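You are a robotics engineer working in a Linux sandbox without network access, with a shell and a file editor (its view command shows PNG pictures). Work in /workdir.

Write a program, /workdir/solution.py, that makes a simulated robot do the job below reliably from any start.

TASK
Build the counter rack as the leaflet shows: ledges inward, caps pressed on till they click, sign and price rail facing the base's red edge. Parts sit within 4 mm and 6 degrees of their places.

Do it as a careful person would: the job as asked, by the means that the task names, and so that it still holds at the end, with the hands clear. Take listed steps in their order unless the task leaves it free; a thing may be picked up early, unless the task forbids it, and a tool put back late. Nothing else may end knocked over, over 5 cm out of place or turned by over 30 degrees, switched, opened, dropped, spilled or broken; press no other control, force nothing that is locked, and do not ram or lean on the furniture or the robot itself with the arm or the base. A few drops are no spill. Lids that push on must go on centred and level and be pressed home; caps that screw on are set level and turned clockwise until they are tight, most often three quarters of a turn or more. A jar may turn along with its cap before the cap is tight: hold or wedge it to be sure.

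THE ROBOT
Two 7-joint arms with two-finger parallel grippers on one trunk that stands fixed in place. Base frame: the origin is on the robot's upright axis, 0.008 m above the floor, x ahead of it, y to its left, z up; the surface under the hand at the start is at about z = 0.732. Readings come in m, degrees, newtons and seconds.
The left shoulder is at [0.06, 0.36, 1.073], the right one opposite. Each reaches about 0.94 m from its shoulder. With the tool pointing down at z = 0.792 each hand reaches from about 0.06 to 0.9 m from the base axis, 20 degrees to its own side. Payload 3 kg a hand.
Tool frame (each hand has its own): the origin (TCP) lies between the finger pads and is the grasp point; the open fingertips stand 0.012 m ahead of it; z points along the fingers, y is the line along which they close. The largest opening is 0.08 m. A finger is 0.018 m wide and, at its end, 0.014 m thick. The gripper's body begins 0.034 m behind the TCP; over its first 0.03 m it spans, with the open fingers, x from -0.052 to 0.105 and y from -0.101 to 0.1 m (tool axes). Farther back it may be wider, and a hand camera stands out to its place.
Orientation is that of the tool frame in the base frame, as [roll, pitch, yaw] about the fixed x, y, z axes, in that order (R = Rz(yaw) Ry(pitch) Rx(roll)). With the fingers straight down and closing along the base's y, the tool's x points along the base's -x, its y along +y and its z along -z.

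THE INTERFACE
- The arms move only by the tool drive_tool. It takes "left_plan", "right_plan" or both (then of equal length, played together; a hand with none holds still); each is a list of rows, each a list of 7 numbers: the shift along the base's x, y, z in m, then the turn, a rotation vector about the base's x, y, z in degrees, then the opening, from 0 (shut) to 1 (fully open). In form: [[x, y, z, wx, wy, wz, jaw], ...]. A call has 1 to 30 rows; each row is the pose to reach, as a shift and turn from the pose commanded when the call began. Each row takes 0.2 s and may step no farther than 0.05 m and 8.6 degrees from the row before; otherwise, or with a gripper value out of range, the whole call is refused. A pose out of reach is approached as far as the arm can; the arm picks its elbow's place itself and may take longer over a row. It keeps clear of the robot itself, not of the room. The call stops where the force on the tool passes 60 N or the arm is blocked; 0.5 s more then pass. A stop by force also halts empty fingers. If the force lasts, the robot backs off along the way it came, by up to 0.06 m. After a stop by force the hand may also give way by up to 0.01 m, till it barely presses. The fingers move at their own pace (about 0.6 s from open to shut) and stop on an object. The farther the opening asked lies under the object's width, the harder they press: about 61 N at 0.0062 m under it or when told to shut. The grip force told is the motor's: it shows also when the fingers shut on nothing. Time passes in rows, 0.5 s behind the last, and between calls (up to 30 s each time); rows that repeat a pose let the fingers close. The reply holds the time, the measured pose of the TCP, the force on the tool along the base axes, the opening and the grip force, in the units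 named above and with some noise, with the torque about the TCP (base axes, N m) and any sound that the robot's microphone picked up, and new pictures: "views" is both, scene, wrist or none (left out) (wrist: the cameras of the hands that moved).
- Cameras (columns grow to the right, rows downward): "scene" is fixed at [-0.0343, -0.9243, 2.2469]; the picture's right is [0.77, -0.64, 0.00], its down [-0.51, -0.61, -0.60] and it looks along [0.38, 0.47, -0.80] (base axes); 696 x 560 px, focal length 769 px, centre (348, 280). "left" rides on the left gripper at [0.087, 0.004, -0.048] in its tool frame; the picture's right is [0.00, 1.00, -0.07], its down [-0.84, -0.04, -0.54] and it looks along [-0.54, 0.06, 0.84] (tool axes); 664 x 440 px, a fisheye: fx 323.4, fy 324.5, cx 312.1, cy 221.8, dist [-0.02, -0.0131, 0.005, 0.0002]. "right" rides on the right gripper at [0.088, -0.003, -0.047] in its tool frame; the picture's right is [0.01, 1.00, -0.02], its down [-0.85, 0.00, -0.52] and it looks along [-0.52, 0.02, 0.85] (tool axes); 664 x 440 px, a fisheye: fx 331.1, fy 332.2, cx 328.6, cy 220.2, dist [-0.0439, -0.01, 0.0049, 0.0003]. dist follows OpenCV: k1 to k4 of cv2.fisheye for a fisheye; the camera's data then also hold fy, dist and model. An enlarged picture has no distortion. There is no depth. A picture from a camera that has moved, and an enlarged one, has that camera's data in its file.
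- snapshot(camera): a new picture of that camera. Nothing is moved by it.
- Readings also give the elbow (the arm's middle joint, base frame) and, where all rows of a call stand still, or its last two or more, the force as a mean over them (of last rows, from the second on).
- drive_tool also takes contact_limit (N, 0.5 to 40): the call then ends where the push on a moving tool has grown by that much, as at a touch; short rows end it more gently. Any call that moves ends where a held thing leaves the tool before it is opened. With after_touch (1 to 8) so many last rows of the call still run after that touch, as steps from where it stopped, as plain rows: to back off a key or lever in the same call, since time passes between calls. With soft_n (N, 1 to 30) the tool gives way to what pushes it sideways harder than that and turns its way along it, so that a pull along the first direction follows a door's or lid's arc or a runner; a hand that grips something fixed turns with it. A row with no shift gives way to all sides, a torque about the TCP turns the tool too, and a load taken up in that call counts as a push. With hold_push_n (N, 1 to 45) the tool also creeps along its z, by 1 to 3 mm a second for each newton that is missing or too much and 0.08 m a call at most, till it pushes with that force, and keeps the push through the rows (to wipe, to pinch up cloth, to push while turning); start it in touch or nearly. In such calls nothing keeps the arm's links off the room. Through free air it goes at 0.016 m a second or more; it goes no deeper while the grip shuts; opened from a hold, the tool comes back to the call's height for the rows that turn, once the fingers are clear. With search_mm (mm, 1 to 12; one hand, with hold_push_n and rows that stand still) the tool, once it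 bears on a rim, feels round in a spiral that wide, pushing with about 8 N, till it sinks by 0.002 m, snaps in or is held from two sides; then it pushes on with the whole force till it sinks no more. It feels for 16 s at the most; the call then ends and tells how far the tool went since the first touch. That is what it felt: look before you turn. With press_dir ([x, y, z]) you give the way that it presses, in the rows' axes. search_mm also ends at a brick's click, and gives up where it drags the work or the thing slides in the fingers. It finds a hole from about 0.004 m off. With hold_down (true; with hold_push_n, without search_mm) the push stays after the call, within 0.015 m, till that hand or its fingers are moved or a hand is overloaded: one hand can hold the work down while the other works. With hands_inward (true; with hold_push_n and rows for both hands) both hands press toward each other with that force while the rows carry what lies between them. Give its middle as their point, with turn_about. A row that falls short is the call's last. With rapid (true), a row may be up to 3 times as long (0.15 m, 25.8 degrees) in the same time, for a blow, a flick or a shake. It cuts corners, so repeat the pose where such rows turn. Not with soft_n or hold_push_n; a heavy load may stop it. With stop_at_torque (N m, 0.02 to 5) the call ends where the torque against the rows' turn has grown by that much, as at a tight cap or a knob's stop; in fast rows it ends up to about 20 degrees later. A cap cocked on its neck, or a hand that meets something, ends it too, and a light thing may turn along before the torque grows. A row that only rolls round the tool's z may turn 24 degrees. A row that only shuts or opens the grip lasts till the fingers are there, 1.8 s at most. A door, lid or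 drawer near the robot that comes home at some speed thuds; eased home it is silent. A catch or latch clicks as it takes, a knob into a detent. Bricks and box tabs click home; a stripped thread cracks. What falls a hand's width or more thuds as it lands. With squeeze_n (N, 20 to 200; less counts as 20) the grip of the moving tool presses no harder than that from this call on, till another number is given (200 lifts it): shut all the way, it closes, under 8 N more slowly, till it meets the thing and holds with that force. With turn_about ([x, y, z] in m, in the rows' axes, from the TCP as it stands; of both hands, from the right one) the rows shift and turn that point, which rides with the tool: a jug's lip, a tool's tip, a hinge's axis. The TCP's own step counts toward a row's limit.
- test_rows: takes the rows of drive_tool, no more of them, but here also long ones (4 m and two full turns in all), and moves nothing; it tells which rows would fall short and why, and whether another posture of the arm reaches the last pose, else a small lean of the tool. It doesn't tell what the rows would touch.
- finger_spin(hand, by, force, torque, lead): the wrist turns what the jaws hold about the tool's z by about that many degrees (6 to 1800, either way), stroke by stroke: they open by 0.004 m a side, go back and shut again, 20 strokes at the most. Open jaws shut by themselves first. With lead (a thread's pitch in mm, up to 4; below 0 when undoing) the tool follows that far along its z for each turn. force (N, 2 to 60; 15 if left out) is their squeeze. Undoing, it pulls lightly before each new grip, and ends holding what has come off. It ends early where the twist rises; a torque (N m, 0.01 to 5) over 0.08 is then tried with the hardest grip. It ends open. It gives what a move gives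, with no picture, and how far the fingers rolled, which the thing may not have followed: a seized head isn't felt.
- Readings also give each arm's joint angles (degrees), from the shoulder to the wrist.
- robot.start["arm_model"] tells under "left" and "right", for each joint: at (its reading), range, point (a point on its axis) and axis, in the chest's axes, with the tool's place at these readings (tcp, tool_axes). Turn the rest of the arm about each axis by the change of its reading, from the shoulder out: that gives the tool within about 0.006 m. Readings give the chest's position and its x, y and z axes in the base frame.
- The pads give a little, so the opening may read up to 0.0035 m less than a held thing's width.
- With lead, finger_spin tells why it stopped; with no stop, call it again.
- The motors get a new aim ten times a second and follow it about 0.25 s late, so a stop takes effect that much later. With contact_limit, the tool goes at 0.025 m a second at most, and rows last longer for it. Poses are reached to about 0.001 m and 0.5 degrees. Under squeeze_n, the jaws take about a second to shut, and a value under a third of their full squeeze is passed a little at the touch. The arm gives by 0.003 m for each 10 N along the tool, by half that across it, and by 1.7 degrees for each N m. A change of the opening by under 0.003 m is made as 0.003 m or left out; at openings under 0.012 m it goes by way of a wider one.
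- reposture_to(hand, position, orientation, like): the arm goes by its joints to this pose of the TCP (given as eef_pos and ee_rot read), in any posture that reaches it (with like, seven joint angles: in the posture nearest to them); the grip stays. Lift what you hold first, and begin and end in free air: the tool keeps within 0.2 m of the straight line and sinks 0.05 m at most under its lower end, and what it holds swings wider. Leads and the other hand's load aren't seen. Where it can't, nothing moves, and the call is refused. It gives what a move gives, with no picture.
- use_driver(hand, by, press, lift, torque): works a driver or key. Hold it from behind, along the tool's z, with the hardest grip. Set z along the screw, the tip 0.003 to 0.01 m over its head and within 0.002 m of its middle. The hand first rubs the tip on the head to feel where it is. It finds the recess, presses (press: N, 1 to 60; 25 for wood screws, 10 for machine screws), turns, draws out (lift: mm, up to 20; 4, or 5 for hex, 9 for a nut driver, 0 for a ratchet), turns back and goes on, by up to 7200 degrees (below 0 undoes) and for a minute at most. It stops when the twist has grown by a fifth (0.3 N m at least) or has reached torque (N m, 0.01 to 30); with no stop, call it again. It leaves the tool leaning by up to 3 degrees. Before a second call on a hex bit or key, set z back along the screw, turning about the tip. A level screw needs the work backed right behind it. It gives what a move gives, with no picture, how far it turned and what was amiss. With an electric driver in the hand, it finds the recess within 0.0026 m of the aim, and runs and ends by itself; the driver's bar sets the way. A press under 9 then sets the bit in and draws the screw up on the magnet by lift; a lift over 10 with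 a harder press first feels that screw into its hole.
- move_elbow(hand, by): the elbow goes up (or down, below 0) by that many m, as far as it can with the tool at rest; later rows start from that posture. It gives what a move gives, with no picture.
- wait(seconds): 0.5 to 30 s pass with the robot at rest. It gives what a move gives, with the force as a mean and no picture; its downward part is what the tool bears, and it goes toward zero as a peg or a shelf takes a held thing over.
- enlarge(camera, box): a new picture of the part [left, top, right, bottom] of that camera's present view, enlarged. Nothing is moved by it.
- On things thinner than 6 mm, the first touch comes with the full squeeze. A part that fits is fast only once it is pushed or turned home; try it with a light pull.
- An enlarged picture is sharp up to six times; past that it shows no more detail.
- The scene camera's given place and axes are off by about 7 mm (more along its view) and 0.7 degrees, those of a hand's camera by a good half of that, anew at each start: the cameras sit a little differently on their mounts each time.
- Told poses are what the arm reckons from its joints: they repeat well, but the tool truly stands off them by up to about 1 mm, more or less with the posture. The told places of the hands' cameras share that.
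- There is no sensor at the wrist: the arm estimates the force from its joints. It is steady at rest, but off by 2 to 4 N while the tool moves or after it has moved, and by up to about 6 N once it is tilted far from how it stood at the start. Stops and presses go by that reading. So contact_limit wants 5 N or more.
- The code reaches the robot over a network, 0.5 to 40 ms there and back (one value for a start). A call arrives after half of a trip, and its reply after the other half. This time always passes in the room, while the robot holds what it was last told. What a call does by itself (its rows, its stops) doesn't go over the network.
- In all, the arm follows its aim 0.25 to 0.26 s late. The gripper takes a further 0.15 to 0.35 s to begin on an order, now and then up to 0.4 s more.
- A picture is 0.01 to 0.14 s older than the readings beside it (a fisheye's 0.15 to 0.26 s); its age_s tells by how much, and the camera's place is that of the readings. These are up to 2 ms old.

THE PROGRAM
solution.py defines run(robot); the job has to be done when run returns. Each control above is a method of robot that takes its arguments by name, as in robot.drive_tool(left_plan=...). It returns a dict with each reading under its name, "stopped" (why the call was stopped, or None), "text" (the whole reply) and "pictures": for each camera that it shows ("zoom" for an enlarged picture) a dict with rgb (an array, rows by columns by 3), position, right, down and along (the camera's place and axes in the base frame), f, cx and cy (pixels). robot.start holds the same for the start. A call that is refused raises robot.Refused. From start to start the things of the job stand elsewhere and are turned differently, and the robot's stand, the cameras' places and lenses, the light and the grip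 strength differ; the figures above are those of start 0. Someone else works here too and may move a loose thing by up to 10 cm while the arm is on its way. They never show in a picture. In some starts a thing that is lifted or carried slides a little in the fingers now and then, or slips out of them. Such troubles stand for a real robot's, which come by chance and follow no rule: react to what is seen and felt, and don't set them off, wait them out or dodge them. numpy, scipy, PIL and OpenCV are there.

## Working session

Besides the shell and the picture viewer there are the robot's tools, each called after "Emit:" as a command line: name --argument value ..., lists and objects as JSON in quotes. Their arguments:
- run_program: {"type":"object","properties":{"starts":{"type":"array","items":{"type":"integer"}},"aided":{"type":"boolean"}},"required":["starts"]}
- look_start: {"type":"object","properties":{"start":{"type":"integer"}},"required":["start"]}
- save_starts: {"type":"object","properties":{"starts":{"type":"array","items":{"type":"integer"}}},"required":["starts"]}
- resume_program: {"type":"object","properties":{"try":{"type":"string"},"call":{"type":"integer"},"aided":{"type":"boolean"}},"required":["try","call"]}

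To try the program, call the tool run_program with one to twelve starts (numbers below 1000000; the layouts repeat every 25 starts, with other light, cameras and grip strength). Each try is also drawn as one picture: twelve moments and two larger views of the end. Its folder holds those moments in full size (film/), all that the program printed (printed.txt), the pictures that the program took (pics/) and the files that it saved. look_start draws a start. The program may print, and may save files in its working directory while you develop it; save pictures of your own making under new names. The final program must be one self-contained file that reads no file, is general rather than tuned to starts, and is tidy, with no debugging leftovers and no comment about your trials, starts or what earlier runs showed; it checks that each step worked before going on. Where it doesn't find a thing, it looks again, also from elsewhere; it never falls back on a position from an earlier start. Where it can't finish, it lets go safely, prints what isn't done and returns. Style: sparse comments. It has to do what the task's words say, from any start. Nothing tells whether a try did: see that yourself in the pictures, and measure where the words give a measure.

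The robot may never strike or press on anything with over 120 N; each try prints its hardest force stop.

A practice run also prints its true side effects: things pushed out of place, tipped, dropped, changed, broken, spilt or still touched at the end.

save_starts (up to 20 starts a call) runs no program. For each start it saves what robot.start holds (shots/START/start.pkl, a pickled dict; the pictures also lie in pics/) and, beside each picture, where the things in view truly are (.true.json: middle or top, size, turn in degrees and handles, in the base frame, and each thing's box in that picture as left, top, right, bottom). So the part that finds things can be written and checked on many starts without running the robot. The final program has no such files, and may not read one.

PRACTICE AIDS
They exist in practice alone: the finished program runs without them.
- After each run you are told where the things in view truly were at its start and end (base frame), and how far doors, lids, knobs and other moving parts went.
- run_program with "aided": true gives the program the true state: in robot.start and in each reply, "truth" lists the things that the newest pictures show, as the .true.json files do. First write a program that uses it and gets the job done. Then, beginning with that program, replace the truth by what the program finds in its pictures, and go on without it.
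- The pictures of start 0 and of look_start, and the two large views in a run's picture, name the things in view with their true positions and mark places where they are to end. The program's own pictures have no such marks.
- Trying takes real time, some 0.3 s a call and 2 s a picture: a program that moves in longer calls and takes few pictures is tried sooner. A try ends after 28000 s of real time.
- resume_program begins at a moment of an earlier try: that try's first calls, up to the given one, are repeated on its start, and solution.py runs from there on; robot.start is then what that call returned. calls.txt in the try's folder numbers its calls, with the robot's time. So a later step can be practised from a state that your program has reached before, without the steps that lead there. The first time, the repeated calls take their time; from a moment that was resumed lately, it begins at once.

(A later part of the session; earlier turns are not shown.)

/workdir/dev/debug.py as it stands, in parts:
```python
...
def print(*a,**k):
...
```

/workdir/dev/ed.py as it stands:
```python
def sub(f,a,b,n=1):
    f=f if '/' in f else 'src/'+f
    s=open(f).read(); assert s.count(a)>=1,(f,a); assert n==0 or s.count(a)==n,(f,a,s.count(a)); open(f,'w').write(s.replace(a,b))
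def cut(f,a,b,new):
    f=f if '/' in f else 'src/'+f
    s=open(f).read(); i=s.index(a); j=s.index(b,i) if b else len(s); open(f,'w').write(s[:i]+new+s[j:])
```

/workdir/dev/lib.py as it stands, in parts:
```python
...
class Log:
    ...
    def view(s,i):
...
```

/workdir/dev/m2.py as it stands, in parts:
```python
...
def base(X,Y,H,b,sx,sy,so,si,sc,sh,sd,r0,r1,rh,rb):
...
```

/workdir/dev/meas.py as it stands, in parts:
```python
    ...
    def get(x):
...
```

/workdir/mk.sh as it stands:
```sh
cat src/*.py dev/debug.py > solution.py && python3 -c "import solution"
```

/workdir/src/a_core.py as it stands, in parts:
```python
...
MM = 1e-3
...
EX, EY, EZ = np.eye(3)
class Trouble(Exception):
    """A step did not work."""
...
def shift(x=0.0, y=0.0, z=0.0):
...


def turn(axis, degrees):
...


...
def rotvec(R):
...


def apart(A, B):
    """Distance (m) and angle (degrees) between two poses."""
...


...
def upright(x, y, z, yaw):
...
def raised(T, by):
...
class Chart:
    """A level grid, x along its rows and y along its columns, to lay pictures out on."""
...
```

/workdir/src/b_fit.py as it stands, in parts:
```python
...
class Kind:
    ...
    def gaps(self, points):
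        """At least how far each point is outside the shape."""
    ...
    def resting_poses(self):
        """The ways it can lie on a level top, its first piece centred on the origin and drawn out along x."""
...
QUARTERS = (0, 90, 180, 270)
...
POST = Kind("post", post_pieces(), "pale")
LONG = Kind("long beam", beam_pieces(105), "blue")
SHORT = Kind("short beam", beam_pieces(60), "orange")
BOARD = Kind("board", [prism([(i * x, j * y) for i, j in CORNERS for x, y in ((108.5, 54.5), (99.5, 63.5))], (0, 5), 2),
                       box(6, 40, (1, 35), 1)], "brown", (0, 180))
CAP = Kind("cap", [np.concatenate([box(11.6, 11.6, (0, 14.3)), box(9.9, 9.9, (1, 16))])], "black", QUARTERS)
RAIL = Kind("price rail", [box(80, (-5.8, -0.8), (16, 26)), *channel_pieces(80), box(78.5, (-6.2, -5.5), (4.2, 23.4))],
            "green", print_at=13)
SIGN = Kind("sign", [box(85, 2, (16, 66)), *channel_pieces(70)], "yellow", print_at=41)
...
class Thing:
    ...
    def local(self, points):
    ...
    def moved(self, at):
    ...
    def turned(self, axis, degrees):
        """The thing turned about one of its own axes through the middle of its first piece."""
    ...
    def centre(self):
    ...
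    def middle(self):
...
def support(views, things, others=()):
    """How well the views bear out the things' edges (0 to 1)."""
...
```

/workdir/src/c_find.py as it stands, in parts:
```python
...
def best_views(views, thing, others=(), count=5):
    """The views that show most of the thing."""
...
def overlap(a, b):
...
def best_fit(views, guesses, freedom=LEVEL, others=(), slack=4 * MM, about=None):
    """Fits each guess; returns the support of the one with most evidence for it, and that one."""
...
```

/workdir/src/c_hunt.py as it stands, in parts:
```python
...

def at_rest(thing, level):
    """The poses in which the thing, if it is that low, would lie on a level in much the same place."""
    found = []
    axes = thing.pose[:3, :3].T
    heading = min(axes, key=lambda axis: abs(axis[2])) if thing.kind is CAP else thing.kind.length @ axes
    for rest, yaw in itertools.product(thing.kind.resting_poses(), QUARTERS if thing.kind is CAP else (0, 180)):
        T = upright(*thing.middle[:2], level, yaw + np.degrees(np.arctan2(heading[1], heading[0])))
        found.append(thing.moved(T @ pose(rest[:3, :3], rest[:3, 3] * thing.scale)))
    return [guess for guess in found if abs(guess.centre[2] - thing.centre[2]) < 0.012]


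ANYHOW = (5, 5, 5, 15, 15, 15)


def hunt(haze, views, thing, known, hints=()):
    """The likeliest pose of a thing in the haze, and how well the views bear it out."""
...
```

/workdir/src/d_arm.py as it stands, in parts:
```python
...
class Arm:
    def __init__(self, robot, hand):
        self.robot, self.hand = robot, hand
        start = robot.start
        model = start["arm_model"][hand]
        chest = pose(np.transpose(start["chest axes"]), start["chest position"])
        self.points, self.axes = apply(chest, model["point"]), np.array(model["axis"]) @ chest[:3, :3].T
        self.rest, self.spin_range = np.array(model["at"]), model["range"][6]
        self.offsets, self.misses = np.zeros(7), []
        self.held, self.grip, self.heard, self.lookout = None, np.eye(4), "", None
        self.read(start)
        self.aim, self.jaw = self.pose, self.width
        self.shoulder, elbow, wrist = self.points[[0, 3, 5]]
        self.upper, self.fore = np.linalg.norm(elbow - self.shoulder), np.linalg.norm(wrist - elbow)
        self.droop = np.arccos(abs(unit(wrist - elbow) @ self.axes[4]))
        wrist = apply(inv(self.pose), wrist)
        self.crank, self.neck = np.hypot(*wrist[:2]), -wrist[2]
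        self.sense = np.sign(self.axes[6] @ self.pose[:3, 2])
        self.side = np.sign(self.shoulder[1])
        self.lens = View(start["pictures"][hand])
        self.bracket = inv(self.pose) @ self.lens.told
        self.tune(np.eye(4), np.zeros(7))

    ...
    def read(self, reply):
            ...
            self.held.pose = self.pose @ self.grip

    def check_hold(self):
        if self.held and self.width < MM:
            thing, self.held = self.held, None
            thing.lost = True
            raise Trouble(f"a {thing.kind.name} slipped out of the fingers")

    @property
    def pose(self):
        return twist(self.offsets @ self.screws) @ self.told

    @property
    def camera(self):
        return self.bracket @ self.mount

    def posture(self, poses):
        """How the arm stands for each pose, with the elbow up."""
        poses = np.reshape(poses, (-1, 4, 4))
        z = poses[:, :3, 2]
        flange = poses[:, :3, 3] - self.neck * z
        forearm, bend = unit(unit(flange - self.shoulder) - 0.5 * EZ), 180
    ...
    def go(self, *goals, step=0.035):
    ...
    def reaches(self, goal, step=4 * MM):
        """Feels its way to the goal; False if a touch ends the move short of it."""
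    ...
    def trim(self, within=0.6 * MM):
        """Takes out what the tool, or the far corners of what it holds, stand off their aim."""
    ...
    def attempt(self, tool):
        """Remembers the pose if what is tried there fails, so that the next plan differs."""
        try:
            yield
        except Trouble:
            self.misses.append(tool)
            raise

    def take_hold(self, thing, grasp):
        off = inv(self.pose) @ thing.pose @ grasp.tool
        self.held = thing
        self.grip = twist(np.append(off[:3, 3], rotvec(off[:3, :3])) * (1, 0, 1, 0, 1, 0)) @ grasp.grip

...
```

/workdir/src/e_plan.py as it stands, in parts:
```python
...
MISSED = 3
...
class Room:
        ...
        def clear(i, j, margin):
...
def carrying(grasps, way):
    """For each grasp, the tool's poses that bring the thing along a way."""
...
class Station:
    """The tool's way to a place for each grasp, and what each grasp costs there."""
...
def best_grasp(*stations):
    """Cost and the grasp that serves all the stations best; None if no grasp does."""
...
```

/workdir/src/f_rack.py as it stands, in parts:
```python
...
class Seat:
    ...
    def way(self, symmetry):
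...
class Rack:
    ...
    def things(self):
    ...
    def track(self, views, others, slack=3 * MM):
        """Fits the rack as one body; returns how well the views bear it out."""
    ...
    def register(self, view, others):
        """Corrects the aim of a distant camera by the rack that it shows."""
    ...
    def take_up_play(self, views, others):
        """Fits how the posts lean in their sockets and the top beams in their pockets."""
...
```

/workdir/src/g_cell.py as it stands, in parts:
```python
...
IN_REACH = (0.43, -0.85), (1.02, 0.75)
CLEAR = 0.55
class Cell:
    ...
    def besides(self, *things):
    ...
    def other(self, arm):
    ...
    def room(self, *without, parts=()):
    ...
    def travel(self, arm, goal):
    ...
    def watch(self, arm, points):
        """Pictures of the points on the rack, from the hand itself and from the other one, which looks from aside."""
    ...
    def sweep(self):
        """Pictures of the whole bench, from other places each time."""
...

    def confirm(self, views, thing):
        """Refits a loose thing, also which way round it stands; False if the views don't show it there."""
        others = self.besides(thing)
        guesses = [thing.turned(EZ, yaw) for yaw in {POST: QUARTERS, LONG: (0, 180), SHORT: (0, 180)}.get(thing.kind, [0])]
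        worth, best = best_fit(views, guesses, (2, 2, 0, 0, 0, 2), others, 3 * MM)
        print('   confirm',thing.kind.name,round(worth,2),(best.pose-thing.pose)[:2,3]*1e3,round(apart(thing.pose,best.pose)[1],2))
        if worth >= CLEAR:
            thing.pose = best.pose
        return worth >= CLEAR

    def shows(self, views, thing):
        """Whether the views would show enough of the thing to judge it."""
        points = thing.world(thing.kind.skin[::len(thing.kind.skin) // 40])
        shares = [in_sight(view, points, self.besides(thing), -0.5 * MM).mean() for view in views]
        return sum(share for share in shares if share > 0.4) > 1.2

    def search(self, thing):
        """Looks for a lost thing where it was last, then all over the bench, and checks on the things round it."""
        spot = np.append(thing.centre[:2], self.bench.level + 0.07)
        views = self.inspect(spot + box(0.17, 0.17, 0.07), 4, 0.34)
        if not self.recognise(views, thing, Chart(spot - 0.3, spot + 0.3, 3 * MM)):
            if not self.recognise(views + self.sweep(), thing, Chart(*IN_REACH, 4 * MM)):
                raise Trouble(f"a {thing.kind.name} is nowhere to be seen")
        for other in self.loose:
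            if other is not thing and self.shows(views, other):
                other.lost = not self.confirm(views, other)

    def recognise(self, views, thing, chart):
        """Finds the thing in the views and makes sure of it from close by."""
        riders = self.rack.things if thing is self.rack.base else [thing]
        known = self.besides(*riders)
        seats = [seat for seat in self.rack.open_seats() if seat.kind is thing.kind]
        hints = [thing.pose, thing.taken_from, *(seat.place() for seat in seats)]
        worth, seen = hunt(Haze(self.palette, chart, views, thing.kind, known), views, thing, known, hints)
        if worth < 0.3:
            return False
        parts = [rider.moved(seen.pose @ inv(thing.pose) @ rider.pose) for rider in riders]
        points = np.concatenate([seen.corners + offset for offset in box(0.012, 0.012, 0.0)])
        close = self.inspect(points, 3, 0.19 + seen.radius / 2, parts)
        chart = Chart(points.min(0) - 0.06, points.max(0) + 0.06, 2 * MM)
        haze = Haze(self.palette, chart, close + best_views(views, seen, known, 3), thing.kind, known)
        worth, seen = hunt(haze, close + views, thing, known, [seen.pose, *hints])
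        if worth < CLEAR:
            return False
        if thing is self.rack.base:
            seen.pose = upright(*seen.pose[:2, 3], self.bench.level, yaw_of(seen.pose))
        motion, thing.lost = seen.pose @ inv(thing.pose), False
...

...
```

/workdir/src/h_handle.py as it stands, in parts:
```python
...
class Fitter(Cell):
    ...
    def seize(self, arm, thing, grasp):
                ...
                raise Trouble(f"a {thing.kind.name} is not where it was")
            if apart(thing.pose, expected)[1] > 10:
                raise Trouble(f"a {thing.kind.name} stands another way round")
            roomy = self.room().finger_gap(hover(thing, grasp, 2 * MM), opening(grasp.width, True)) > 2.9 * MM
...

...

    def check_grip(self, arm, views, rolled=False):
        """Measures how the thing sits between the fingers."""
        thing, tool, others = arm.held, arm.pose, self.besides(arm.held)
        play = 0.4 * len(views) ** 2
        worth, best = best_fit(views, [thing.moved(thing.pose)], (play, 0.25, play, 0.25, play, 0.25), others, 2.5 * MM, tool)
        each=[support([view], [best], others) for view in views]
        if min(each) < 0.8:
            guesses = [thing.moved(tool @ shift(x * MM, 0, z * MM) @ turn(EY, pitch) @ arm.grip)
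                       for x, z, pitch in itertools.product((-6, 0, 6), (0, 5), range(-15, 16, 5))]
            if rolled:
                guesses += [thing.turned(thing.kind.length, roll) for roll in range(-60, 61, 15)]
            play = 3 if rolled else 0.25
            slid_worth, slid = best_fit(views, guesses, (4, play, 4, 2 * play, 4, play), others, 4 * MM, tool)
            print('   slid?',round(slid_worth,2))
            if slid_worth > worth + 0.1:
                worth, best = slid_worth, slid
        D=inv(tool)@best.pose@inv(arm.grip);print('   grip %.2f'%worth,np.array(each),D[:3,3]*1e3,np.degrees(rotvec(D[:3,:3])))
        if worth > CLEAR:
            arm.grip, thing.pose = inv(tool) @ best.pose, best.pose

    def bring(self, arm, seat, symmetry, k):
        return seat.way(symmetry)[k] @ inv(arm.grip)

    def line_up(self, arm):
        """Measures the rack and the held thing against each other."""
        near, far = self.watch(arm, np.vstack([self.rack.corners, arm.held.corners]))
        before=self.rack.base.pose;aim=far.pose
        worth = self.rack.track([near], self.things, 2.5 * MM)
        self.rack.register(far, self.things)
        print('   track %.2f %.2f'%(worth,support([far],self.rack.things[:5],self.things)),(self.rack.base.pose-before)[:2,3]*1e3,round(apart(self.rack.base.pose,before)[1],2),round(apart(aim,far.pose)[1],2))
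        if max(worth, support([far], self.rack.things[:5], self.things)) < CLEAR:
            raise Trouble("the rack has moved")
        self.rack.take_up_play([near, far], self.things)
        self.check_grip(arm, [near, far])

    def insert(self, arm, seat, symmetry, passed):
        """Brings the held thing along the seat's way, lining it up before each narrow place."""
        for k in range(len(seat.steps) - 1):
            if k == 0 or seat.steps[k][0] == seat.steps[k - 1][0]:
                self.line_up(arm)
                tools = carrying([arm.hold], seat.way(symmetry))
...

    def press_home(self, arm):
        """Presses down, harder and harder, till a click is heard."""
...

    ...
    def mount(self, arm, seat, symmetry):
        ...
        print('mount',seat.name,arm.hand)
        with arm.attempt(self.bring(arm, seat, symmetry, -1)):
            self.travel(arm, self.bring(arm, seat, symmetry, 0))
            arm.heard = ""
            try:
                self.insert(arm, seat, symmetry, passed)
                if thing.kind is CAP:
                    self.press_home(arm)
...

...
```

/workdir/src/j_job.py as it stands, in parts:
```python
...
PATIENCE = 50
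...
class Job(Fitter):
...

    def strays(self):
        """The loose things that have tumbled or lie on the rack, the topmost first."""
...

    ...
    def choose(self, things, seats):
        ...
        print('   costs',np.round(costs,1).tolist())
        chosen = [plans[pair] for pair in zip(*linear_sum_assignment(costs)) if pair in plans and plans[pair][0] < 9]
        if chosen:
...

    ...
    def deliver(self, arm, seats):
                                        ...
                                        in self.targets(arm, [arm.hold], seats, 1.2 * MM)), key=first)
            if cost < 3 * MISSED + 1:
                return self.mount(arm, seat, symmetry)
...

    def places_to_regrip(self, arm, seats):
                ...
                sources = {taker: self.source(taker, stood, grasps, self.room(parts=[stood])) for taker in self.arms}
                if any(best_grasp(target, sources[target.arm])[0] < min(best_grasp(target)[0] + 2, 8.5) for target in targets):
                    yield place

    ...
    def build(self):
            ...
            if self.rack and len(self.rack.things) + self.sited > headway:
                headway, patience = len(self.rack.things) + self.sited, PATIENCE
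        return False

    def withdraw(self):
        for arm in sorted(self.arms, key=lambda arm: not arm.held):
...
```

```bash
cd /workdir && for s in 0 2 5 6; do echo == $s; awk '/mount lower (right|left|rear|front)/{p=1} /seated/{p=0} p' runs/017_start$s/printed.txt | grep -vE "track|leg 0" | cut -c1-120 | sed 's/  */ /g' | head -34; done
```

```text
== 0
[292/61] mount lower right beam right
[298/63] grip 0.92 [0.87 0.93] [ 0.69 -0.08 -0.35] [0. 0.22 0. ]
[305/65] slid? 0.92
[305/65] grip 0.92 [0.77 0.7 ] [ 1.11 0.16 -3.21] [ 0.14 2.41 -0.02]
[308/65] leg 1 [ 0.33 -0.42 0.11] [ 0.15 -0.27 0.17] [ 1.8 -0.7 -0.8]
[309/65] touch [0.8 0.3 0.9] [ 0.47 -0.11 9.02]
[310/65] leg 2 [ 1.11 -0.02 9.07] [-0.03 -0.07 0.15] [ 0.2 -0.4 -0.1]
[311/65] Setback: the lower right beam does not go in
[328/69] rack 0.76 [-0.06 3.79] 0.85
[328/69] mount lower left beam right
[335/71] slid? 0.89
[335/71] grip 0.87 [0.96 0.73] [-2.27 0.1 2.6 ] [ 0.09 -1.47 0.1 ]
[342/73] slid? 0.91
[342/73] grip 0.91 [0.96 0.79] [-0.56 -0.07 0.75] [0.05 0.44 0.03]
[344/73] leg 1 [ 0.57 -0.17 0.32] [ 0.07 -0.08 -0.16] [-0.4 -0.7 -1.3]
[345/73] leg 2 [ 0.52 -0.06 0.15] [ 0.07 0.02 -0.16] [-0.9 1.5 1. ]
[362/76] mount lower right beam right
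[370/78] grip 0.86 [0.85 0.85] [-0.16 -0. -0.05] [ 0.06 0.16 -0.05]
[376/80] slid? 0.88
[376/80] grip 0.86 [0.87 0.76] [ 0.16 0.05 -0.01] [-0.13 -0.04 0.01]
[378/80] leg 1 [ 0.17 -0.37 0.74] [0.12 0.11 0.07] [ 0.1 -1.2 0.8]
[379/80] leg 2 [ 0.46 -0.25 0.74] [0.12 0.11 0.07] [-0.8 0.1 1.1]
[393/83] mount lower front beam right
[399/85] slid? 0.92
[399/85] grip 0.91 [0.97 0.77] [-0.09 0.03 0.18] [0.03 0.26 0.04]
[405/87] slid? 0.89
[405/87] grip 0.87 [0.88 0.8 ] [-0.32 -0.21 0.69] [0.02 0.06 0.02]
[409/87] leg 1 [-0.15 -0.47 -0.09] [0.21 0.28 0.13] [-1.9 0.1 -0.9]
[410/87] leg 2 [-0.13 -0.08 -0.13] [0.21 0.18 0.13] [-1.6 -0.5 -0.9]
[426/90] mount lower rear beam right
[433/92] grip 0.92 [0.97 0.81] [-0.21 0.18 -1.24] [-0.08 -0.17 -0.02]
[442/94] grip 0.95 [0.93 0.92] [0.33 0.05 0.73] [-0.05 -0.2 -0.08]
[444/94] leg 1 [ 0.03 -0.09 0.35] [0.05 0.08 0.13] [ 0.9 0.3 -1.1]
[445/94] leg 2 [-0.18 -0.14 0.82] [-0.12 0.38 0.13] [0.2 0.3 5. ]
== 2
[576/108] mount lower left beam right
[583/110] slid? 0.9
[583/110] grip 0.90 [0.93 0.8 ] [-0.01 -0.23 -0.13] [ 0.21 3.73 -0.26]
[591/112] slid? 0.88
[591/112] grip 0.84 [0.88 0.66] [-1.13 0.07 0.92] [ 0.12 -0.45 -0.01]
[593/112] leg 1 [ 0.07 -0.37 -0.1 ] [-0.18 0.18 -0.08] [-2.2 0. 0. ]
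[594/112] leg 2 [ 0.03 -0.56 0. ] [-0.18 0.18 -0.08] [-1.9 0.4 0. ]
[609/115] mount lower right beam right
[616/117] grip 0.88 [0.84 0.89] [ 1.36 -0.13 -0.17] [ 0.05 -0.16 -0.01]
[622/119] grip 0.95 [0.96 0.88] [-0.07 0.47 -0.45] [ 0. 0.2 -0.11]
[624/119] touch [ 0.4 -2.2 1.8] [ 2.3 -8.19 0.7 ]
[625/119] leg 1 [ 0.33 -8.27 0.78] [-0.49 0.14 -0.29] [-0.2 -2.6 2. ]
[626/119] Setback: the lower right beam does not go in
[643/123] rack 0.87 [-0.24 0.18] 0.0
[643/123] mount lower right beam right
[652/125] slid? 0.9
[652/125] grip 0.90 [0.95 0.53] [-0.8 -0.22 1.01] [0.23 6.66 0.05]
[659/127] grip 0.93 [0.9 0.92] [ 0.28 0.17 -0.19] [-0.09 2.94 -0.1 ]
[660/127] Setback: the lower right beam has shifted in the fingers
[672/129] HEARD ['heard: thud']
[672/129] Setback: a short beam slipped out of the fingers
[688/133] hunt short beam 0.92 0.42 [ 0.65 -0.04 0.75] 90 low 11.9
[705/136] hunt short beam 0.91 0.62 [ 0.65 -0.04 0.75] 91 low 11.2
[705/136] confirm long beam 0.98 [ 0.09 -0.49] 0.02
[705/136] confirm long beam 0.91 [-0.07 -0.11] 0.06
[705/136] confirm long beam 0.83 [-0.5 0.67] 179.97
[705/136] confirm long beam 0.96 [-0.03 -0.42] 0.12
[705/136] confirm short beam 0.93 [ 0.11 -0.12] 0.05
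[705/136] confirm board 0.91 [ 0.18 -0.55] 0.03
[705/136] confirm cap 0.96 [ 0.05 -0.39] 0.04
[705/136] confirm cap 0.96 [-0.12 -0.78] 0.08
[705/136] confirm cap 0.97 [ 0.05 -0.27] 0.12
[705/136] confirm cap 0.96 [-0.23 -0.59] 0.13
[720/140] rack 0.88 [-0.09 0.1 ] 0.02
== 5
[345/67] mount lower right beam right
[350/69] grip 0.96 [0.94 0.93] [0.03 0.14 0.52] [-0.04 -0.15 -0.03]
[358/71] grip 0.95 [0.93 0.83] [-1.07 -0.13 -0.57] [ 0.09 0.27 -0.05]
[360/71] touch [ 0.8 -1.6 1.6] [ 1.14 -9.38 -0.11]
[361/71] leg 1 [-0.3 -0.65 -0.48] [-0.02 0.1 0.03] [ 0.9 -1.8 0.8]
[362/71] leg 2 [-0.02 -0.47 0.19] [-0.02 -0. 0.03] [ 1. -0.9 1.3]
[432/86] mount lower left beam right
[445/88] grip 0.92 [0.94 0.86] [-0.82 0.01 -0.17] [-0.05 0.08 -0.11]
[453/90] slid? 0.92
[453/90] grip 0.92 [0.75 0.83] [-0.07 -0.13 1.68] [-0.08 -0.95 0.02]
[455/90] leg 1 [-0.09 0.83 -0.05] [-0.01 -0.06 0.18] [ 0.4 0.8 -0.4]
[456/90] leg 2 [0.35 0.28 0.44] [-0.01 -0.06 0.18] [0.7 0.6 0.1]
[471/93] mount lower rear beam right
[477/95] grip 0.94 [0.96 0.86] [0.19 0.03 0.5 ] [ 0.26 -0.03 0.24]
[486/97] grip 0.97 [0.96 0.92] [ 0.01 -0.08 -0.11] [0.12 0.02 0.04]
[489/97] leg 1 [ 0.18 -0.08 0.39] [-0.08 0.22 -0.04] [ 1. -1.1 -0.4]
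[490/97] leg 2 [-0.46 -0.51 1.81] [-0.17 0.82 0.01] [-1.3 0.2 4.2]
[506/100] mount lower front beam right
[512/102] grip 0.93 [0.95 0.84] [0.12 0.08 0.63] [ 0.18 -0.09 -0. ]
[518/104] grip 0.92 [0.94 0.83] [ 0.06 -0.22 -0.28] [ 0.08 -0.45 0.04]
[523/104] leg 1 [-0.1 -0.06 0.01] [-0.05 -0.03 0.19] [-0.1 -1.2 -0.7]
[524/104] leg 2 [-0.17 -0.38 0.58] [-0.05 -0.23 0.09] [ 0.3 -0.4 1.7]
== 6
[357/70] mount lower right beam right
[362/72] grip 0.88 [0.87 0.85] [ 1.01 -0.03 -0.81] [0.01 0.42 0. ]
[368/74] slid? 0.95
[368/74] grip 0.89 [0.89 0.79] [-0.28 0.09 0.09] [ 0.05 0.16 -0.02]
[370/74] leg 1 [0.1 0.23 0.29] [ 0.12 -0.08 0.15] [-2.1 2.2 -0.6]
[371/74] leg 2 [0.43 0.48 0.05] [ 0.12 -0.08 0.15] [-1.3 1.9 1.3]
[441/89] mount lower left beam right
[454/91] grip 0.94 [0.93 0.91] [ 0.07 -0.01 0.34] [-0.17 0.09 -0.14]
[460/93] slid? 0.88
[460/93] grip 0.87 [0.92 0.74] [-0.6 0.13 0.18] [-0.02 -0.21 0.05]
[463/93] leg 1 [0.44 0.29 0.45] [ 0.14 -0.33 0.02] [ 0.3 1.2 -1. ]
[464/93] leg 2 [-0. 0.13 -0.27] [0.14 0.07 0.02] [-0.1 -0.3 -1.9]
[479/96] mount lower rear beam right
[485/98] grip 0.93 [0.97 0.83] [ 0.39 0.04 -0.84] [-0.05 0.04 -0.14]
[491/100] slid? 0.84
[491/100] grip 0.82 [0.78 0.88] [-0.43 0.18 0.22] [ 0.01 -0.08 0.03]
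[495/100] leg 1 [ 0.38 -0.88 0.15] [-0.14 -0.02 0.35] [ 1.5 1.3 -2.1]
[496/100] leg 2 [-0.19 -0.29 0.49] [-0.14 0.08 0.35] [0.2 1.9 0.7]
[514/103] mount lower front beam right
[520/105] slid? 0.87
[520/105] grip 0.87 [0.97 0.71] [-0.05 0.16 0.06] [ 0.19 -0.14 0.03]
[526/107] slid? 0.87
[526/107] grip 0.82 [0.93 0.64] [-0.19 -0.26 0.37] [0.08 0.19 0.09]
[531/107] leg 1 [ 0.39 0.12 -0.82] [ 0.19 -0.16 0.04] [-0.4 1.1 -1. ]
[532/107] leg 2 [-0.68 0.39 0.68] [ 0.28 -0.16 -0.01] [-0.4 1. 0.6]
```

```bash
cd /workdir && export OMP_NUM_THREADS=1 && ls shots | tr '\n' ' '; sed -n 30,60p dev/dry.py | cut -c1-170 | head -16; grep -h -A1 "slid?" runs/017_start*/printed.txt | grep -v '^--' | paste - - | awk '{gsub(/[][]/," ");print}' | awk '$3==$6' | sed 's/  */ /g' | cut -c1-110
```

```text
0 1 10 11 2 3 4 5 6 7 8 9 def pp(*a):
    r=_pp(*a)
    if r[1]: WIDTH[0]=r[1].width
    return r
Fitter.plan_passing=pp
def setup(s):
    f=f'data/{s}_lay.pkl'
    if not os.path.exists(f):
        V,z,_,_=data(s);T=things_of(s);base=T[0];stock=T+find_leaflet(V,base);P=[t for t in T if t.kind is POST]
        stock.append(Thing(POST_STAND,upright(*np.mean([p.pose[:2,3] for p in P],0),z,yaw_of(P[0].pose)),base.scale))
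        stock+=[Thing(POST_CUP if t.kind is POST else SIGN_STAND,t.pose,base.scale) for t in T if t.kind in(POST,RAIL,SIGN)]
        pickle.dump(([(t.kind.name,t.pose,t.scale,len(t.kind.skin)) for t in stock],z,find_bench(V,z,T[1:]).sides),open(f,'wb'))
    L,z,sides=pickle.load(open(f,'rb'));j=Job(Fake());j.stock=[Thing(kind_of(n,k),T,c) for n,T,c,k in L]
    j.bench=Bench(z,sides);j.scale=j.stock[0].scale;j.rack=Rack(j.stock[0]);j.survey=lambda:None
    return j
def plan_pic(j):
 212/44 slid? 0.81	 212/44 grip 0.81 0.97 0.71 0.2 0.37 0.14 -0. 0.06 -0.09 
 305/65 slid? 0.92	 305/65 grip 0.92 0.77 0.7 1.11 0.16 -3.21 0.14 2.41 -0.02 
 342/73 slid? 0.91	 342/73 grip 0.91 0.96 0.79 -0.56 -0.07 0.75 0.05 0.44 0.03 
 473/99 slid? 0.86	 473/99 grip 0.86 0.91 0.79 -0.05 0.33 0.13 0.13 0.4 0.02 
 523/110 slid? 0.83	 523/110 grip 0.83 0.86 0.73 0.34 0.18 -0.4 -0.26 -0.49 -0.02 
 577/124 slid? 0.87	 577/124 grip 0.87 0.81 0.4 -0.81 -0.27 1.84 -0.11 4.25 0.04 
 706/150 slid? 0.83	 706/150 grip 0.83 0.91 0.74 0.01 0. -0.17 -0.03 -0.12 -0.02 
 714/152 slid? 0.83	 714/152 grip 0.83 0.92 0.72 0.03 0.1 0.35 0.02 0.07 0.01 
 786/166 slid? 0.89	 786/166 grip 0.89 0.91 0.8 0.29 0. -0.18 0.02 -0.72 0. 
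 979/204 slid? 0.8	 979/204 grip 0.80 0.86 0.71 0.45 0.05 -0.24 -0.28 -0.24 0.03 
 112/27 slid? 0.96	 112/27 grip 0.96 0.56 5.98 -0.27 0.01 0.13 -0.09 0. 
 549/124 slid? 0.84	 549/124 grip 0.84 0.91 0.78 -0.02 0.07 -0.3 -0.01 0.08 0.03 
 854/189 slid? 0.85	 854/189 grip 0.85 0.9 0.7 -0.13 -0.12 0.11 0.01 -0.41 -0.02 
 932/205 slid? 0.83	 932/205 grip 0.83 0.83 0.79 0.18 0.04 0.13 0.03 -0.14 0.03 
 1032/226 slid? 0.88	 1032/226 grip 0.88 0.91 0.76 0.19 -0.03 -0.25 -0. 0.76 -0.02 
 1434/317 slid? 0.86	 1434/317 grip 0.86 0.91 0.41 -0.3 0.01 0.54 -0.32 -3.8 0.07 
 583/110 slid? 0.9	 583/110 grip 0.90 0.93 0.8 -0.01 -0.23 -0.13 0.21 3.73 -0.26 
 652/125 slid? 0.9	 652/125 grip 0.90 0.95 0.53 -0.8 -0.22 1.01 0.23 6.66 0.05 
 760/145 slid? 0.95	 760/145 grip 0.95 0.76 -1.76 0.05 -0.29 -0.14 -1.07 0.41 
 1030/197 slid? 0.89	 1030/197 grip 0.89 0.94 0.79 0.09 0.1 -0.4 -0.29 -0.16 0.06 
 231/43 slid? 0.86	 231/43 grip 0.86 0.93 0.61 0.6 -0.09 1.56 0.04 -0.28 -0.02 
 512/99 slid? 0.88	 512/99 grip 0.88 0.93 0.79 -0.15 0.04 0.12 0.04 0.03 -0.01 
 525/103 slid? 0.9	 525/103 grip 0.90 0.95 0.79 0.15 0.3 0.1 -0. 0.03 -0.02 
 663/129 slid? 0.85	 663/129 grip 0.85 0.87 0.77 -0.23 0.3 -0.01 -0.05 -0.01 -0.05 
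 699/136 slid? 0.89	 699/136 grip 0.89 0.95 0.79 0.17 0.01 -0.03 -0. 0.33 -0.15 
 736/143 slid? 0.86	 736/143 grip 0.86 0.92 0.71 0.79 0.13 -0.26 0. -0.38 0.01 
 744/145 slid? 0.82	 744/145 grip 0.82 0.94 0.56 -0.44 0.03 -0.06 0.03 -0.02 -0.01 
 138/30 slid? 0.94	 138/30 grip 0.94 0.8 -0.59 0.27 3.37 -0.38 4.86 -0.38 
 453/90 slid? 0.92	 453/90 grip 0.92 0.75 0.83 -0.07 -0.13 1.68 -0.08 -0.95 0.02 
 894/183 slid? 0.84	 894/183 grip 0.84 0.9 0.38 -0.37 0.11 0.17 -0.12 -2.14 0.02 
 899/185 slid? 0.87	 899/185 grip 0.87 0.92 0.73 1.02 -0.16 -0.33 0.03 0.81 -0.01 
 1126/229 slid? 0.97	 1126/229 grip 0.97 0.71 0.37 -1.06 0.01 5.57 -0.16 5.66 -0.05 
 1159/236 slid? 0.79	 1159/236 grip 0.79 0.75 0.39 -0.65 0.08 5.04 -0.03 0.07 0.05 
 245/44 slid? 0.85	 245/44 grip 0.85 0.93 0.77 0.63 -0.06 0.37 0.07 -0.16 -0.1 
 302/58 slid? 0.81	 302/58 grip 0.81 0.93 0.73 0.04 -0.32 0.12 0.13 -0.24 -0.08 
 310/60 slid? 0.83	 310/60 grip 0.83 0.92 0.76 0.14 0.21 0.24 0. 0.09 -0.02 
 520/105 slid? 0.87	 520/105 grip 0.87 0.97 0.71 -0.05 0.16 0.06 0.19 -0.14 0.03 
 702/144 slid? 0.85	 702/144 grip 0.85 0.88 0.78 0.3 -0.32 -0.82 0.54 0.08 0.03 
 736/151 slid? 0.82	 736/151 grip 0.82 0.84 0.78 0.55 0.08 0.08 0.1 0.36 -0.01 
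 947/193 slid? 0.83	 947/193 grip 0.83 0.89 0.73 -0.66 -0.09 0.46 0.11 0.31 -0.05 
 952/195 slid? 0.82	 952/195 grip 0.82 0.87 0.73 -0.1 0.18 0.35 0.3 0.08 0.02 
 321/58 slid? 0.87	 321/58 grip 0.87 0.95 0.8 -0.46 0.16 0.13 0.06 -0.09 0.13 
 578/110 slid? 0.83	 578/110 grip 0.83 0.88 0.76 0.34 0.16 -0.42 0.11 -0.12 -0.01 
 584/112 slid? 0.82	 584/112 grip 0.82 0.87 0.74 -0.01 -0. 0.07 -0.05 -0.07 0.07 
 592/114 slid? 0.86	 592/114 grip 0.86 0.9 0.78 0.12 -0.26 0.09 0.04 0.19 0. 
 814/161 slid? 0.85	 814/161 grip 0.85 0.91 0.76 0.4 0.03 0.6 0.17 -0.38 0.04 
 821/163 slid? 0.85	 821/163 grip 0.85 0.88 0.79 0.11 -0.22 -0.38 -0.01 -0.18 -0. 
 1010/198 slid? 0.82	 1010/198 grip 0.82 0.83 0.78 -0.46 0.14 0.45 0.18 -0.03 0.05 
```

```bash
cd /workdir && export OMP_NUM_THREADS=1 && cat > /tmp/f4.py <<'EOF'
exec(open('dev/ed.py').read())
cut('h_handle.py','    def check_grip','    def press_home','''    def check_grip(self, arm, views, rolled=False):
        """Measures how the thing sits between the fingers; True if it has slid."""
        thing, tool, others = arm.held, arm.pose, self.besides(arm.held)
        play, corners = 0.4 * len(views) ** 2, thing.corners
        worth, best = best_fit(views, [thing.moved(thing.pose)], (play, 0.25, play, 0.25, play, 0.25), others, 2.5 * MM, tool)
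        each=[support([view], [best], others) for view in views]
        if min(each) < 0.8:
            guesses = [thing.moved(tool @ shift(x * MM, 0, z * MM) @ turn(EY, pitch) @ arm.grip)
                       for x, z, pitch in itertools.product((-6, 0, 6), (0, 5), range(-15, 16, 5))]
            if rolled:
                guesses += [thing.turned(thing.kind.length, roll) for roll in range(-60, 61, 15)]
            play = 3 if rolled else 0.25
            slid_worth, slid = best_fit(views, guesses, (4, play, 4, 2 * play, 4, play), others, 4 * MM, tool)
            if slid_worth > worth + 0.1:
                print('   slid',round(worth,2),round(slid_worth,2))
                worth, best = slid_worth, slid
        D=inv(tool)@best.pose@inv(arm.grip);print('   grip %.2f'%worth,np.array(each),D[:3,3]*1e3,np.degrees(rotvec(D[:3,:3])))
        if worth > CLEAR:
            arm.grip, thing.pose = inv(tool) @ best.pose, best.pose
        return np.abs(thing.corners - corners).max() > 2 * MM

    def line_up(self, arm):
        """Measures the rack against the hand, and returns the pictures."""
        near, far = self.watch(arm, np.vstack([self.rack.corners, arm.held.corners]))
        before=self.rack.base.pose;aim=far.pose
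        worth = self.rack.track([near], self.things, 2.5 * MM)
        self.rack.register(far, self.things)
        print('   track %.2f %.2f'%(worth,support([far],self.rack.things[:5],self.things)),(self.rack.base.pose-before)[:2,3]*1e3,round(apart(self.rack.base.pose,before)[1],2),round(apart(aim,far.pose)[1],2))
        if max(worth, support([far], self.rack.things[:5], self.things)) < CLEAR:
            raise Trouble("the rack has moved")
        self.rack.take_up_play([near, far], self.things)
        return [near, far]

    def advance(self, arm, seat, symmetry, k, passed):
        """Lines the held thing up and brings it along one leg of the seat's way."""
        beside, between = (k == n and seat.steps[1][0] > 0 for n in (1, 2))
        for nudge in (0, 1.5, -1.5) if beside else (0, 0):
            views = self.line_up(arm)
            if not between and self.check_grip(arm, views) and beside:
                # Down here the posts hide too much of a beam to tell how it has slid.
                arm.go(passed[0])
                self.check_grip(arm, self.line_up(arm))
            (tools,) = carrying([arm.hold], seat.way(shift(x=nudge * MM) @ symmetry))
            if not best_grasp(Station(self.room(), arm, [arm.hold], [tools], (1.5 + abs(nudge) + between) * MM))[1]:
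                raise Trouble(f"the {seat.name} has shifted in the fingers")
            arm.go(tools[k])
            arm.trim(0.4 * MM if beside else 0.6 * MM)
            passed[k:] = [tools[k]]
            arrived = arm.reaches(tools[k + 1]) or print('   touch',k,nudge,arm.force,(arm.pose-tools[k+1])[:3,3]*1e3) or arm.reaches(tools[k + 1])
            D=inv(seat.way(symmetry)[k+1])@arm.held.pose;print('   leg',k,D[:3,3]*1e3,np.degrees(rotvec(D[:3,:3])),arm.force)
            if arrived:
                arm.grip = arm.grip @ shift(x=-nudge * MM)
                return
            arm.go(tools[k], step=0.012)
        raise Trouble(f"the {seat.name} does not go in")

''')
sub('h_handle.py','''        with arm.attempt(self.bring(arm, seat, symmetry, -1)):
            self.travel(arm, self.bring(arm, seat, symmetry, 0))
''','''        (tools,) = carrying([arm.hold], seat.way(symmetry))
        with arm.attempt(tools[-1]):
            self.travel(arm, tools[0])
''')
sub('h_handle.py','''                self.insert(arm, seat, symmetry, passed)
''','''                for k in range(len(tools) - 1):
                    self.advance(arm, seat, symmetry, k, passed)
''')
sub('d_arm.py','self.offsets, self.misses = np.zeros(7), []','self.offsets, self.misses, self.balks = np.zeros(7), [], 0')
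sub('d_arm.py','''            self.misses.append(tool)
''','''            self.misses.append(tool)
            self.balks += 1
''')
sub('d_arm.py','''        self.held = thing
        self.grip''','''        self.held, self.balks = thing, 0
        self.grip''')
sub('j_job.py','if cost < 3 * MISSED + 1:','if cost < np.inf and arm.balks < 2:')
sub('j_job.py','if pair in plans and plans[pair][0] < 9]','if pair in plans and plans[pair][0] < self.dear]')
sub('j_job.py','''                if any(best_grasp(target, sources[target.arm])[0] < min(best_grasp(target)[0] + 2, 8.5) for target in targets):
''','''                if any(best_grasp(target, sources[target.arm])[0] < min(best_grasp(target)[0] + 2, self.dear - 0.5)
                       for target in targets):
''')
sub('j_job.py','''    def strays(self):''','''    @property
    def dear(self):
        """The cost from which a change of grip is better than going straight to the seat."""
        return 9 + MISSED * sum(len(arm.misses) for arm in self.arms)

    def strays(self):''')
sub('j_job.py','''                headway, patience = len(self.rack.things) + self.sited, PATIENCE
''','''                headway, patience = len(self.rack.things) + self.sited, PATIENCE
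                for arm in self.arms:
                    arm.misses.clear()
''')
EOF
python3 /tmp/f4.py; grep -h "confirm" runs/01[67]_start*/printed.txt | sed 's/long beam/long/;s/short beam/short/;s/price rail/rail/' | awk '{a[$3]=a[$3]" "$4; n[$3]++} END{for(k in a){m=split(a[k],x," ");s="";for(i=1;i<=m;i++) if(x[i]<0.82) s=s" "x[i]; print k,n[k],s}}'; grep -h "confirm" runs/017_start*/printed.txt | sed 's/long beam/long/;s/short beam/short/;s/price rail/rail/' | awk '$4<0.75' | sed 's/  */ /g'
```

```text
cap 113  0.44 0.4 0.54 0.57 0.62 0.51 0.65 0.59 0.59 0.6 0.73 0.67 0.15 0.7
board 40  0.66 0.77 0.68 0.68 0.75 0.79 0.72 0.76 0.61 0.63 0.75 0.81 0.74 0.67 0.63 0.79 0.78
base 22  0.81 0.77 0.8 0.78 0.79 0.81
rail 18  0.37 0.58 0.33 0.48 0.45 0.6 0.55 0.69 0.6 0.65 0.44 0.72
short 122  0.53 0.26 0.19 0.32
long 141  0.77 0.57 0.64 0.53 0.74 0.8
post 162  0.0 0.81 0.81
sign 19  0.35 0.33 0.38 0.73 0.75 0.78 0.77
[599/129] confirm long 0.57 [ 1.78 -0.39] 0.06
[912/190] confirm rail 0.45 [-0.26 0.99] 0.49
[101/26] confirm long 0.64 [ 0.06 -1.93] 0.03
[269/53] confirm long 0.53 [1.06 3.09] 179.37
[269/53] confirm short 0.53 [-0.85 1.75] 179.41
[269/53] confirm cap 0.54 [-0.27 1.51] 0.03
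[269/53] confirm cap 0.57 [-0.03 -2.53] 0.49
[269/53] confirm cap 0.62 [0.64 1.11] 0.27
[269/53] confirm rail 0.6 [-0.98 0.15] 0.23
[269/53] confirm sign 0.73 [ 0.42 -0.11] 0.49
[293/60] confirm cap 0.51 [-2.45 -0.49] 0.81
[293/60] confirm cap 0.65 [-2.86 -0.47] 0.4
[318/67] confirm cap 0.59 [0.24 0.44] 0.48
[339/74] confirm cap 0.59 [-1.94 0.54] 0.11
[339/74] confirm rail 0.55 [ 0.65 -0.47] 0.31
[364/81] confirm board 0.72 [-0.02 0.77] 0.2
[393/88] confirm cap 0.6 [1.38 0.51] 0.02
[440/100] confirm cap 0.73 [-2.1 1.85] 0.13
[440/100] confirm rail 0.69 [0.03 0.18] 0.15
[486/112] confirm cap 0.67 [-0.17 0.49] 0.21
[700/155] confirm long 0.74 [0. 0.74] 0.05
[765/169] confirm board 0.61 [-0.59 0.01] 0.18
[947/208] confirm board 0.63 [-0.04 2.24] 0.07
[1080/236] confirm cap 0.15 [-0.92 -2.05] 1.11
[1537/341] confirm cap 0.7 [-2.77 -1.81] 0.1
[153/32] confirm short 0.26 [1.31 0.23] 2.06
[899/176] confirm rail 0.6 [0.66 0.04] 0.74
[372/74] confirm short 0.19 [0.08 0.43] 179.8
[715/146] confirm board 0.74 [0.39 0.59] 0.01
[380/77] confirm short 0.32 [ 0.19 -0.01] 178.62
[546/110] confirm board 0.67 [-0.16 -1.32] 0.08
[722/149] confirm board 0.63 [-0.17 -1.12] 0.19
[936/191] confirm rail 0.65 [-0.38 0.05] 0.25
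[1024/201] confirm rail 0.44 [1.7 0.29] 0.52
[1080/213] confirm rail 0.72 [0.14 0.19] 0.01
```

```bash
cd /workdir && export OMP_NUM_THREADS=1 && cat > /tmp/f5.py <<'EOF'
exec(open('dev/ed.py').read())
cut('g_cell.py','    def confirm','    def shows','''    def confirm(self, views, thing):
        """Refits a loose thing, also which way round it stands; False if the views don't show it there or close by."""
        others = self.besides(thing)
        guesses = [thing.turned(EZ, yaw) for yaw in {POST: QUARTERS, LONG: (0, 180), SHORT: (0, 180)}.get(thing.kind, [0])]
        worth, best = best_fit(views, guesses, (2, 2, 0, 0, 0, 2), others, 3 * MM)
        if worth < 0.8:
            jogged = [guess.moved(shift(x * MM, y * MM) @ guess.pose) for guess in guesses
                      for x, y in itertools.product(range(-14, 15, 7), repeat=2)]
            new_worth, new = best_fit(views, jogged, others=others, slack=5 * MM)
            print('   jogged',round(worth,2),round(new_worth,2),(new.pose-thing.pose)[:2,3]*1e3)
            if new_worth > max(worth + 0.1, 0.75) and self.shows(views, new, 0.5) and not any(overlap(new, t) for t in others):
                worth, best = new_worth, new
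        print('   confirm',thing.kind.name,round(worth,2),(best.pose-thing.pose)[:2,3]*1e3,round(apart(thing.pose,best.pose)[1],2))
        if worth < (0.72 if thing.kind in (POST, LONG, SHORT, CAP) else CLEAR):
            return False
        thing.pose = best.pose
        return True

''')
sub('g_cell.py','def shows(self, views, thing):','def shows(self, views, thing, enough=1.2):')
sub('g_cell.py','if share > 0.4) > 1.2','if share > 0.4) > enough')
sub('g_cell.py','''            if not self.recognise(views + self.sweep(), thing, Chart(*IN_REACH, 4 * MM)):
''','''            views += self.sweep()
            if not self.recognise(views, thing, Chart(*IN_REACH, 4 * MM)):
''')
sub('g_cell.py','''                other.lost = not self.confirm(views, other)''','''                other.lost = not self.confirm(best_views(views, other, self.things), other)''')
sub('g_cell.py','''makes sure of it from close by."""''','''makes sure of it from close by, which adds to the views."""''')
sub('g_cell.py','''        worth, seen = hunt(haze, close + views, thing''','''        views += close
        worth, seen = hunt(haze, views, thing''')
sub('h_handle.py','''            if apart(thing.pose, expected)[1] > 10:
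                raise Trouble(f"a {thing.kind.name} stands another way round")''','''            if np.any(np.greater(apart(thing.pose, expected), (6 * MM, 6))):
                raise Trouble(f"a {thing.kind.name} stands otherwise than it seemed")''')
cut('c_hunt.py','def at_rest','ANYHOW =','''def at_rest(thing, level):
    """The poses in which the thing would lie flat in much the same place: on the level, if it is that low."""
    found = []
    axes = thing.pose[:3, :3].T
    heading = min(axes, key=lambda axis: abs(axis[2])) if thing.kind is CAP else thing.kind.length @ axes
    for rest, yaw in itertools.product(thing.kind.resting_poses(), QUARTERS if thing.kind is CAP else (0, 180)):
        T = upright(*thing.middle[:2], level, yaw + np.degrees(np.arctan2(heading[1], heading[0])))
        guess = thing.moved(T @ pose(rest[:3, :3], rest[:3, 3] * thing.scale))
        above = thing.centre[2] - guess.centre[2]
        found.append(guess.moved(raised(guess.pose, above * (above > 7 * MM))))
    return found


''')
EOF
python3 /tmp/f5.py; cat > /tmp/c4.py <<'EOF'
exec(open('dev/lib.py').read())
def cell(T):
    c=Job.__new__(Job);c.stock=T;return c
for s in (0,2,3,5,6,9,10):
    L=Log(f'017_start{s}')
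    for i,e in enumerate(L.L):
        if 'seize' in e['by']:
            T=L.things(i);v=L.view(i)
            t=min([t for t in T if t.kind.tint],key=lambda t:t.kind.gaps(t.local(v.tool[:3,3]-.04*EZ)[None])[0])
            if t.kind in (RAIL,) or (s,i) in ((0,128),(10,25),(10,235),(10,340),(10,168),(10,207),(6,109),(6,148),(10,154)): print(s,i);cell(T).confirm([v],t)
L=Log('017_start10')
for a,b in ((46,53),):
    T=L.things(b-1);V=[L.view(i) for i in range(a,b)];c=cell(T);t0=time.time()
    for t in T:
        if t.kind in (LONG,SHORT,CAP,RAIL,SIGN,BOARD) and c.shows(V,t): c.confirm(best_views(V,t,T),t)
    print(time.time()-t0)
EOF
python3 /tmp/c4.py | sed 's/  */ /g' | tr '\n' ';' | sed 's/;\([0-9]\)/\n\1/g'
```

```text
0 128; jogged 0.59 0.82 [-11.69 -13.98]; confirm long beam 0.82 [-11.69 -13.98] 0.04
0 189; jogged 0.44 0.98 [17.73 -1.18]; confirm price rail 0.98 [17.73 -1.18] 3.35
0 201; confirm price rail 0.89 [-0.35 -0.04] 0.03
2 253; confirm price rail 0.98 [-0.24 -0.27] 0.06
3 175; jogged 0.62 0.95 [5.6 0.44]; confirm price rail 0.62 [0.66 0.05] 0.74
5 233; confirm price rail 0.98 [ 0.62 -0.1 ] 0.24
6 109; jogged 0.66 0.66 [-0.16 -1.33]; confirm board 0.66 [-0.15 -1.32] 0.08
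6 148; jogged 0.63 0.63 [-0.17 -1.12]; confirm board 0.63 [-0.17 -1.12] 0.19
6 190; jogged 0.63 0.94 [4.84 0.31]; confirm price rail 0.63 [-0.35 -0.47] 0.25
9 200; jogged 0.62 0.98 [18.13 -0.68]; confirm price rail 0.98 [18.13 -0.68] 0.17
9 212; jogged 0.73 0.75 [ -9.2 -17.49]; confirm price rail 0.73 [0.1 0.21] 0.05
10 25; jogged 0.65 0.96 [-0.04 -7.99]; confirm long beam 0.65 [ 0.06 -1.84] 0.03
10 154; jogged 0.74 0.74 [0.01 0.74]; confirm long beam 0.74 [0.01 0.74] 0.05
10 168; jogged 0.61 0.62 [-0.58 0.01]; confirm board 0.61 [-0.59 0.01] 0.18
10 207; jogged 0.65 0.68 [-0.84 0.25]; confirm board 0.65 [-0.04 2.24] 0.07
10 235; jogged 0.17 0.43 [ 14.51 -17.55]; confirm cap 0.17 [-0.94 -1.94] 0.8; jogged 0.43 0.42 [-2.19 -0.01]; confirm long beam 0.43 [-1.22 -0.47] 0.61; confirm long beam 0.84 [-0.34 0.17] 0.15; confirm long beam 0.88 [-0.08 -0.33] 0.07; confirm long beam 0.82 [-0.36 -0.78] 0.03; confirm short beam 0.9 [ 0.26 -0.59] 0.06; confirm short beam 0.9 [-0.48 -0.3 ] 0.03; jogged 0.64 0.91 [16.84 7.75]; confirm short beam 0.91 [16.84 7.75] 9.01; confirm short beam 0.9 [ 0.28 -0.43] 0.3; confirm board 0.93 [ 0.36 -1.07] 0.11; confirm board 0.86 [ 0.68 -1.53] 0.51; jogged 0.34 0.88 [-11.47 -3.06]; confirm cap 0.88 [-11.47 -3.06] 12.98; confirm cap 0.96 [ 0.03 -0.31] 0.12; jogged 0.42 0.88 [-12.37 -2.37]; confirm cap 0.88 [-12.37 -2.37] 19.2; jogged 0.38 0.42 [16.64 -2.54]; confirm cap 0.38 [1.23 0.26] 1.15; jogged 0.61 0.73 [ -8.04 -12.07]; confirm price rail 0.61 [-0.92 0.08] 0.26; jogged 0.73 0.75 [-10.86 -17.65]; confirm sign 0.73 [ 0.44 -0.16] 0.52
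10.48124074935913;
```

```bash
cd /workdir && export OMP_NUM_THREADS=1 && cat > /tmp/f5.py <<'EOF'
exec(open('dev/ed.py').read())
sub('g_cell.py','''            if new_worth > max(worth + 0.1, 0.75) and self.shows(views, new, 0.5) and not any(overlap(new, t) for t in others):
''','''            if new_worth > max(worth + 0.1, 0.78) and not any(overlap(new, twin) for twin in others if twin.kind is new.kind):
''')
sub('g_cell.py','def shows(self, views, thing, enough=1.2):','def shows(self, views, thing):')
sub('g_cell.py','if share > 0.4) > enough','if share > 0.4) > 1.2')
EOF
python3 /tmp/f5.py; sh mk.sh; cat dev/alldry.sh; time python3 dev/dry.py 0 | cut -c1-150 | tail -12
```

```text
export OMP_NUM_THREADS=1; python3 dev/dry.py 0 26 2 3 4 5 > /tmp/a.txt 2>&1 & python3 dev/dry.py 6 7 8 9 10 11 > /tmp/b.txt 2>&1; wait; cat /tmp/a.txt /tmp/b.txt | sed 's/base \[.*\])\]//' | cut -c1-220
== 0 cpu 30 moves 654 aside ['long', 'short'] base [ 0.76 -0.06] [array([ 0.67, -0.04]), array([ 0.67, -0.04])] 0.3
real	0m32.249s
user	0m32.156s
sys	0m0.160s
```

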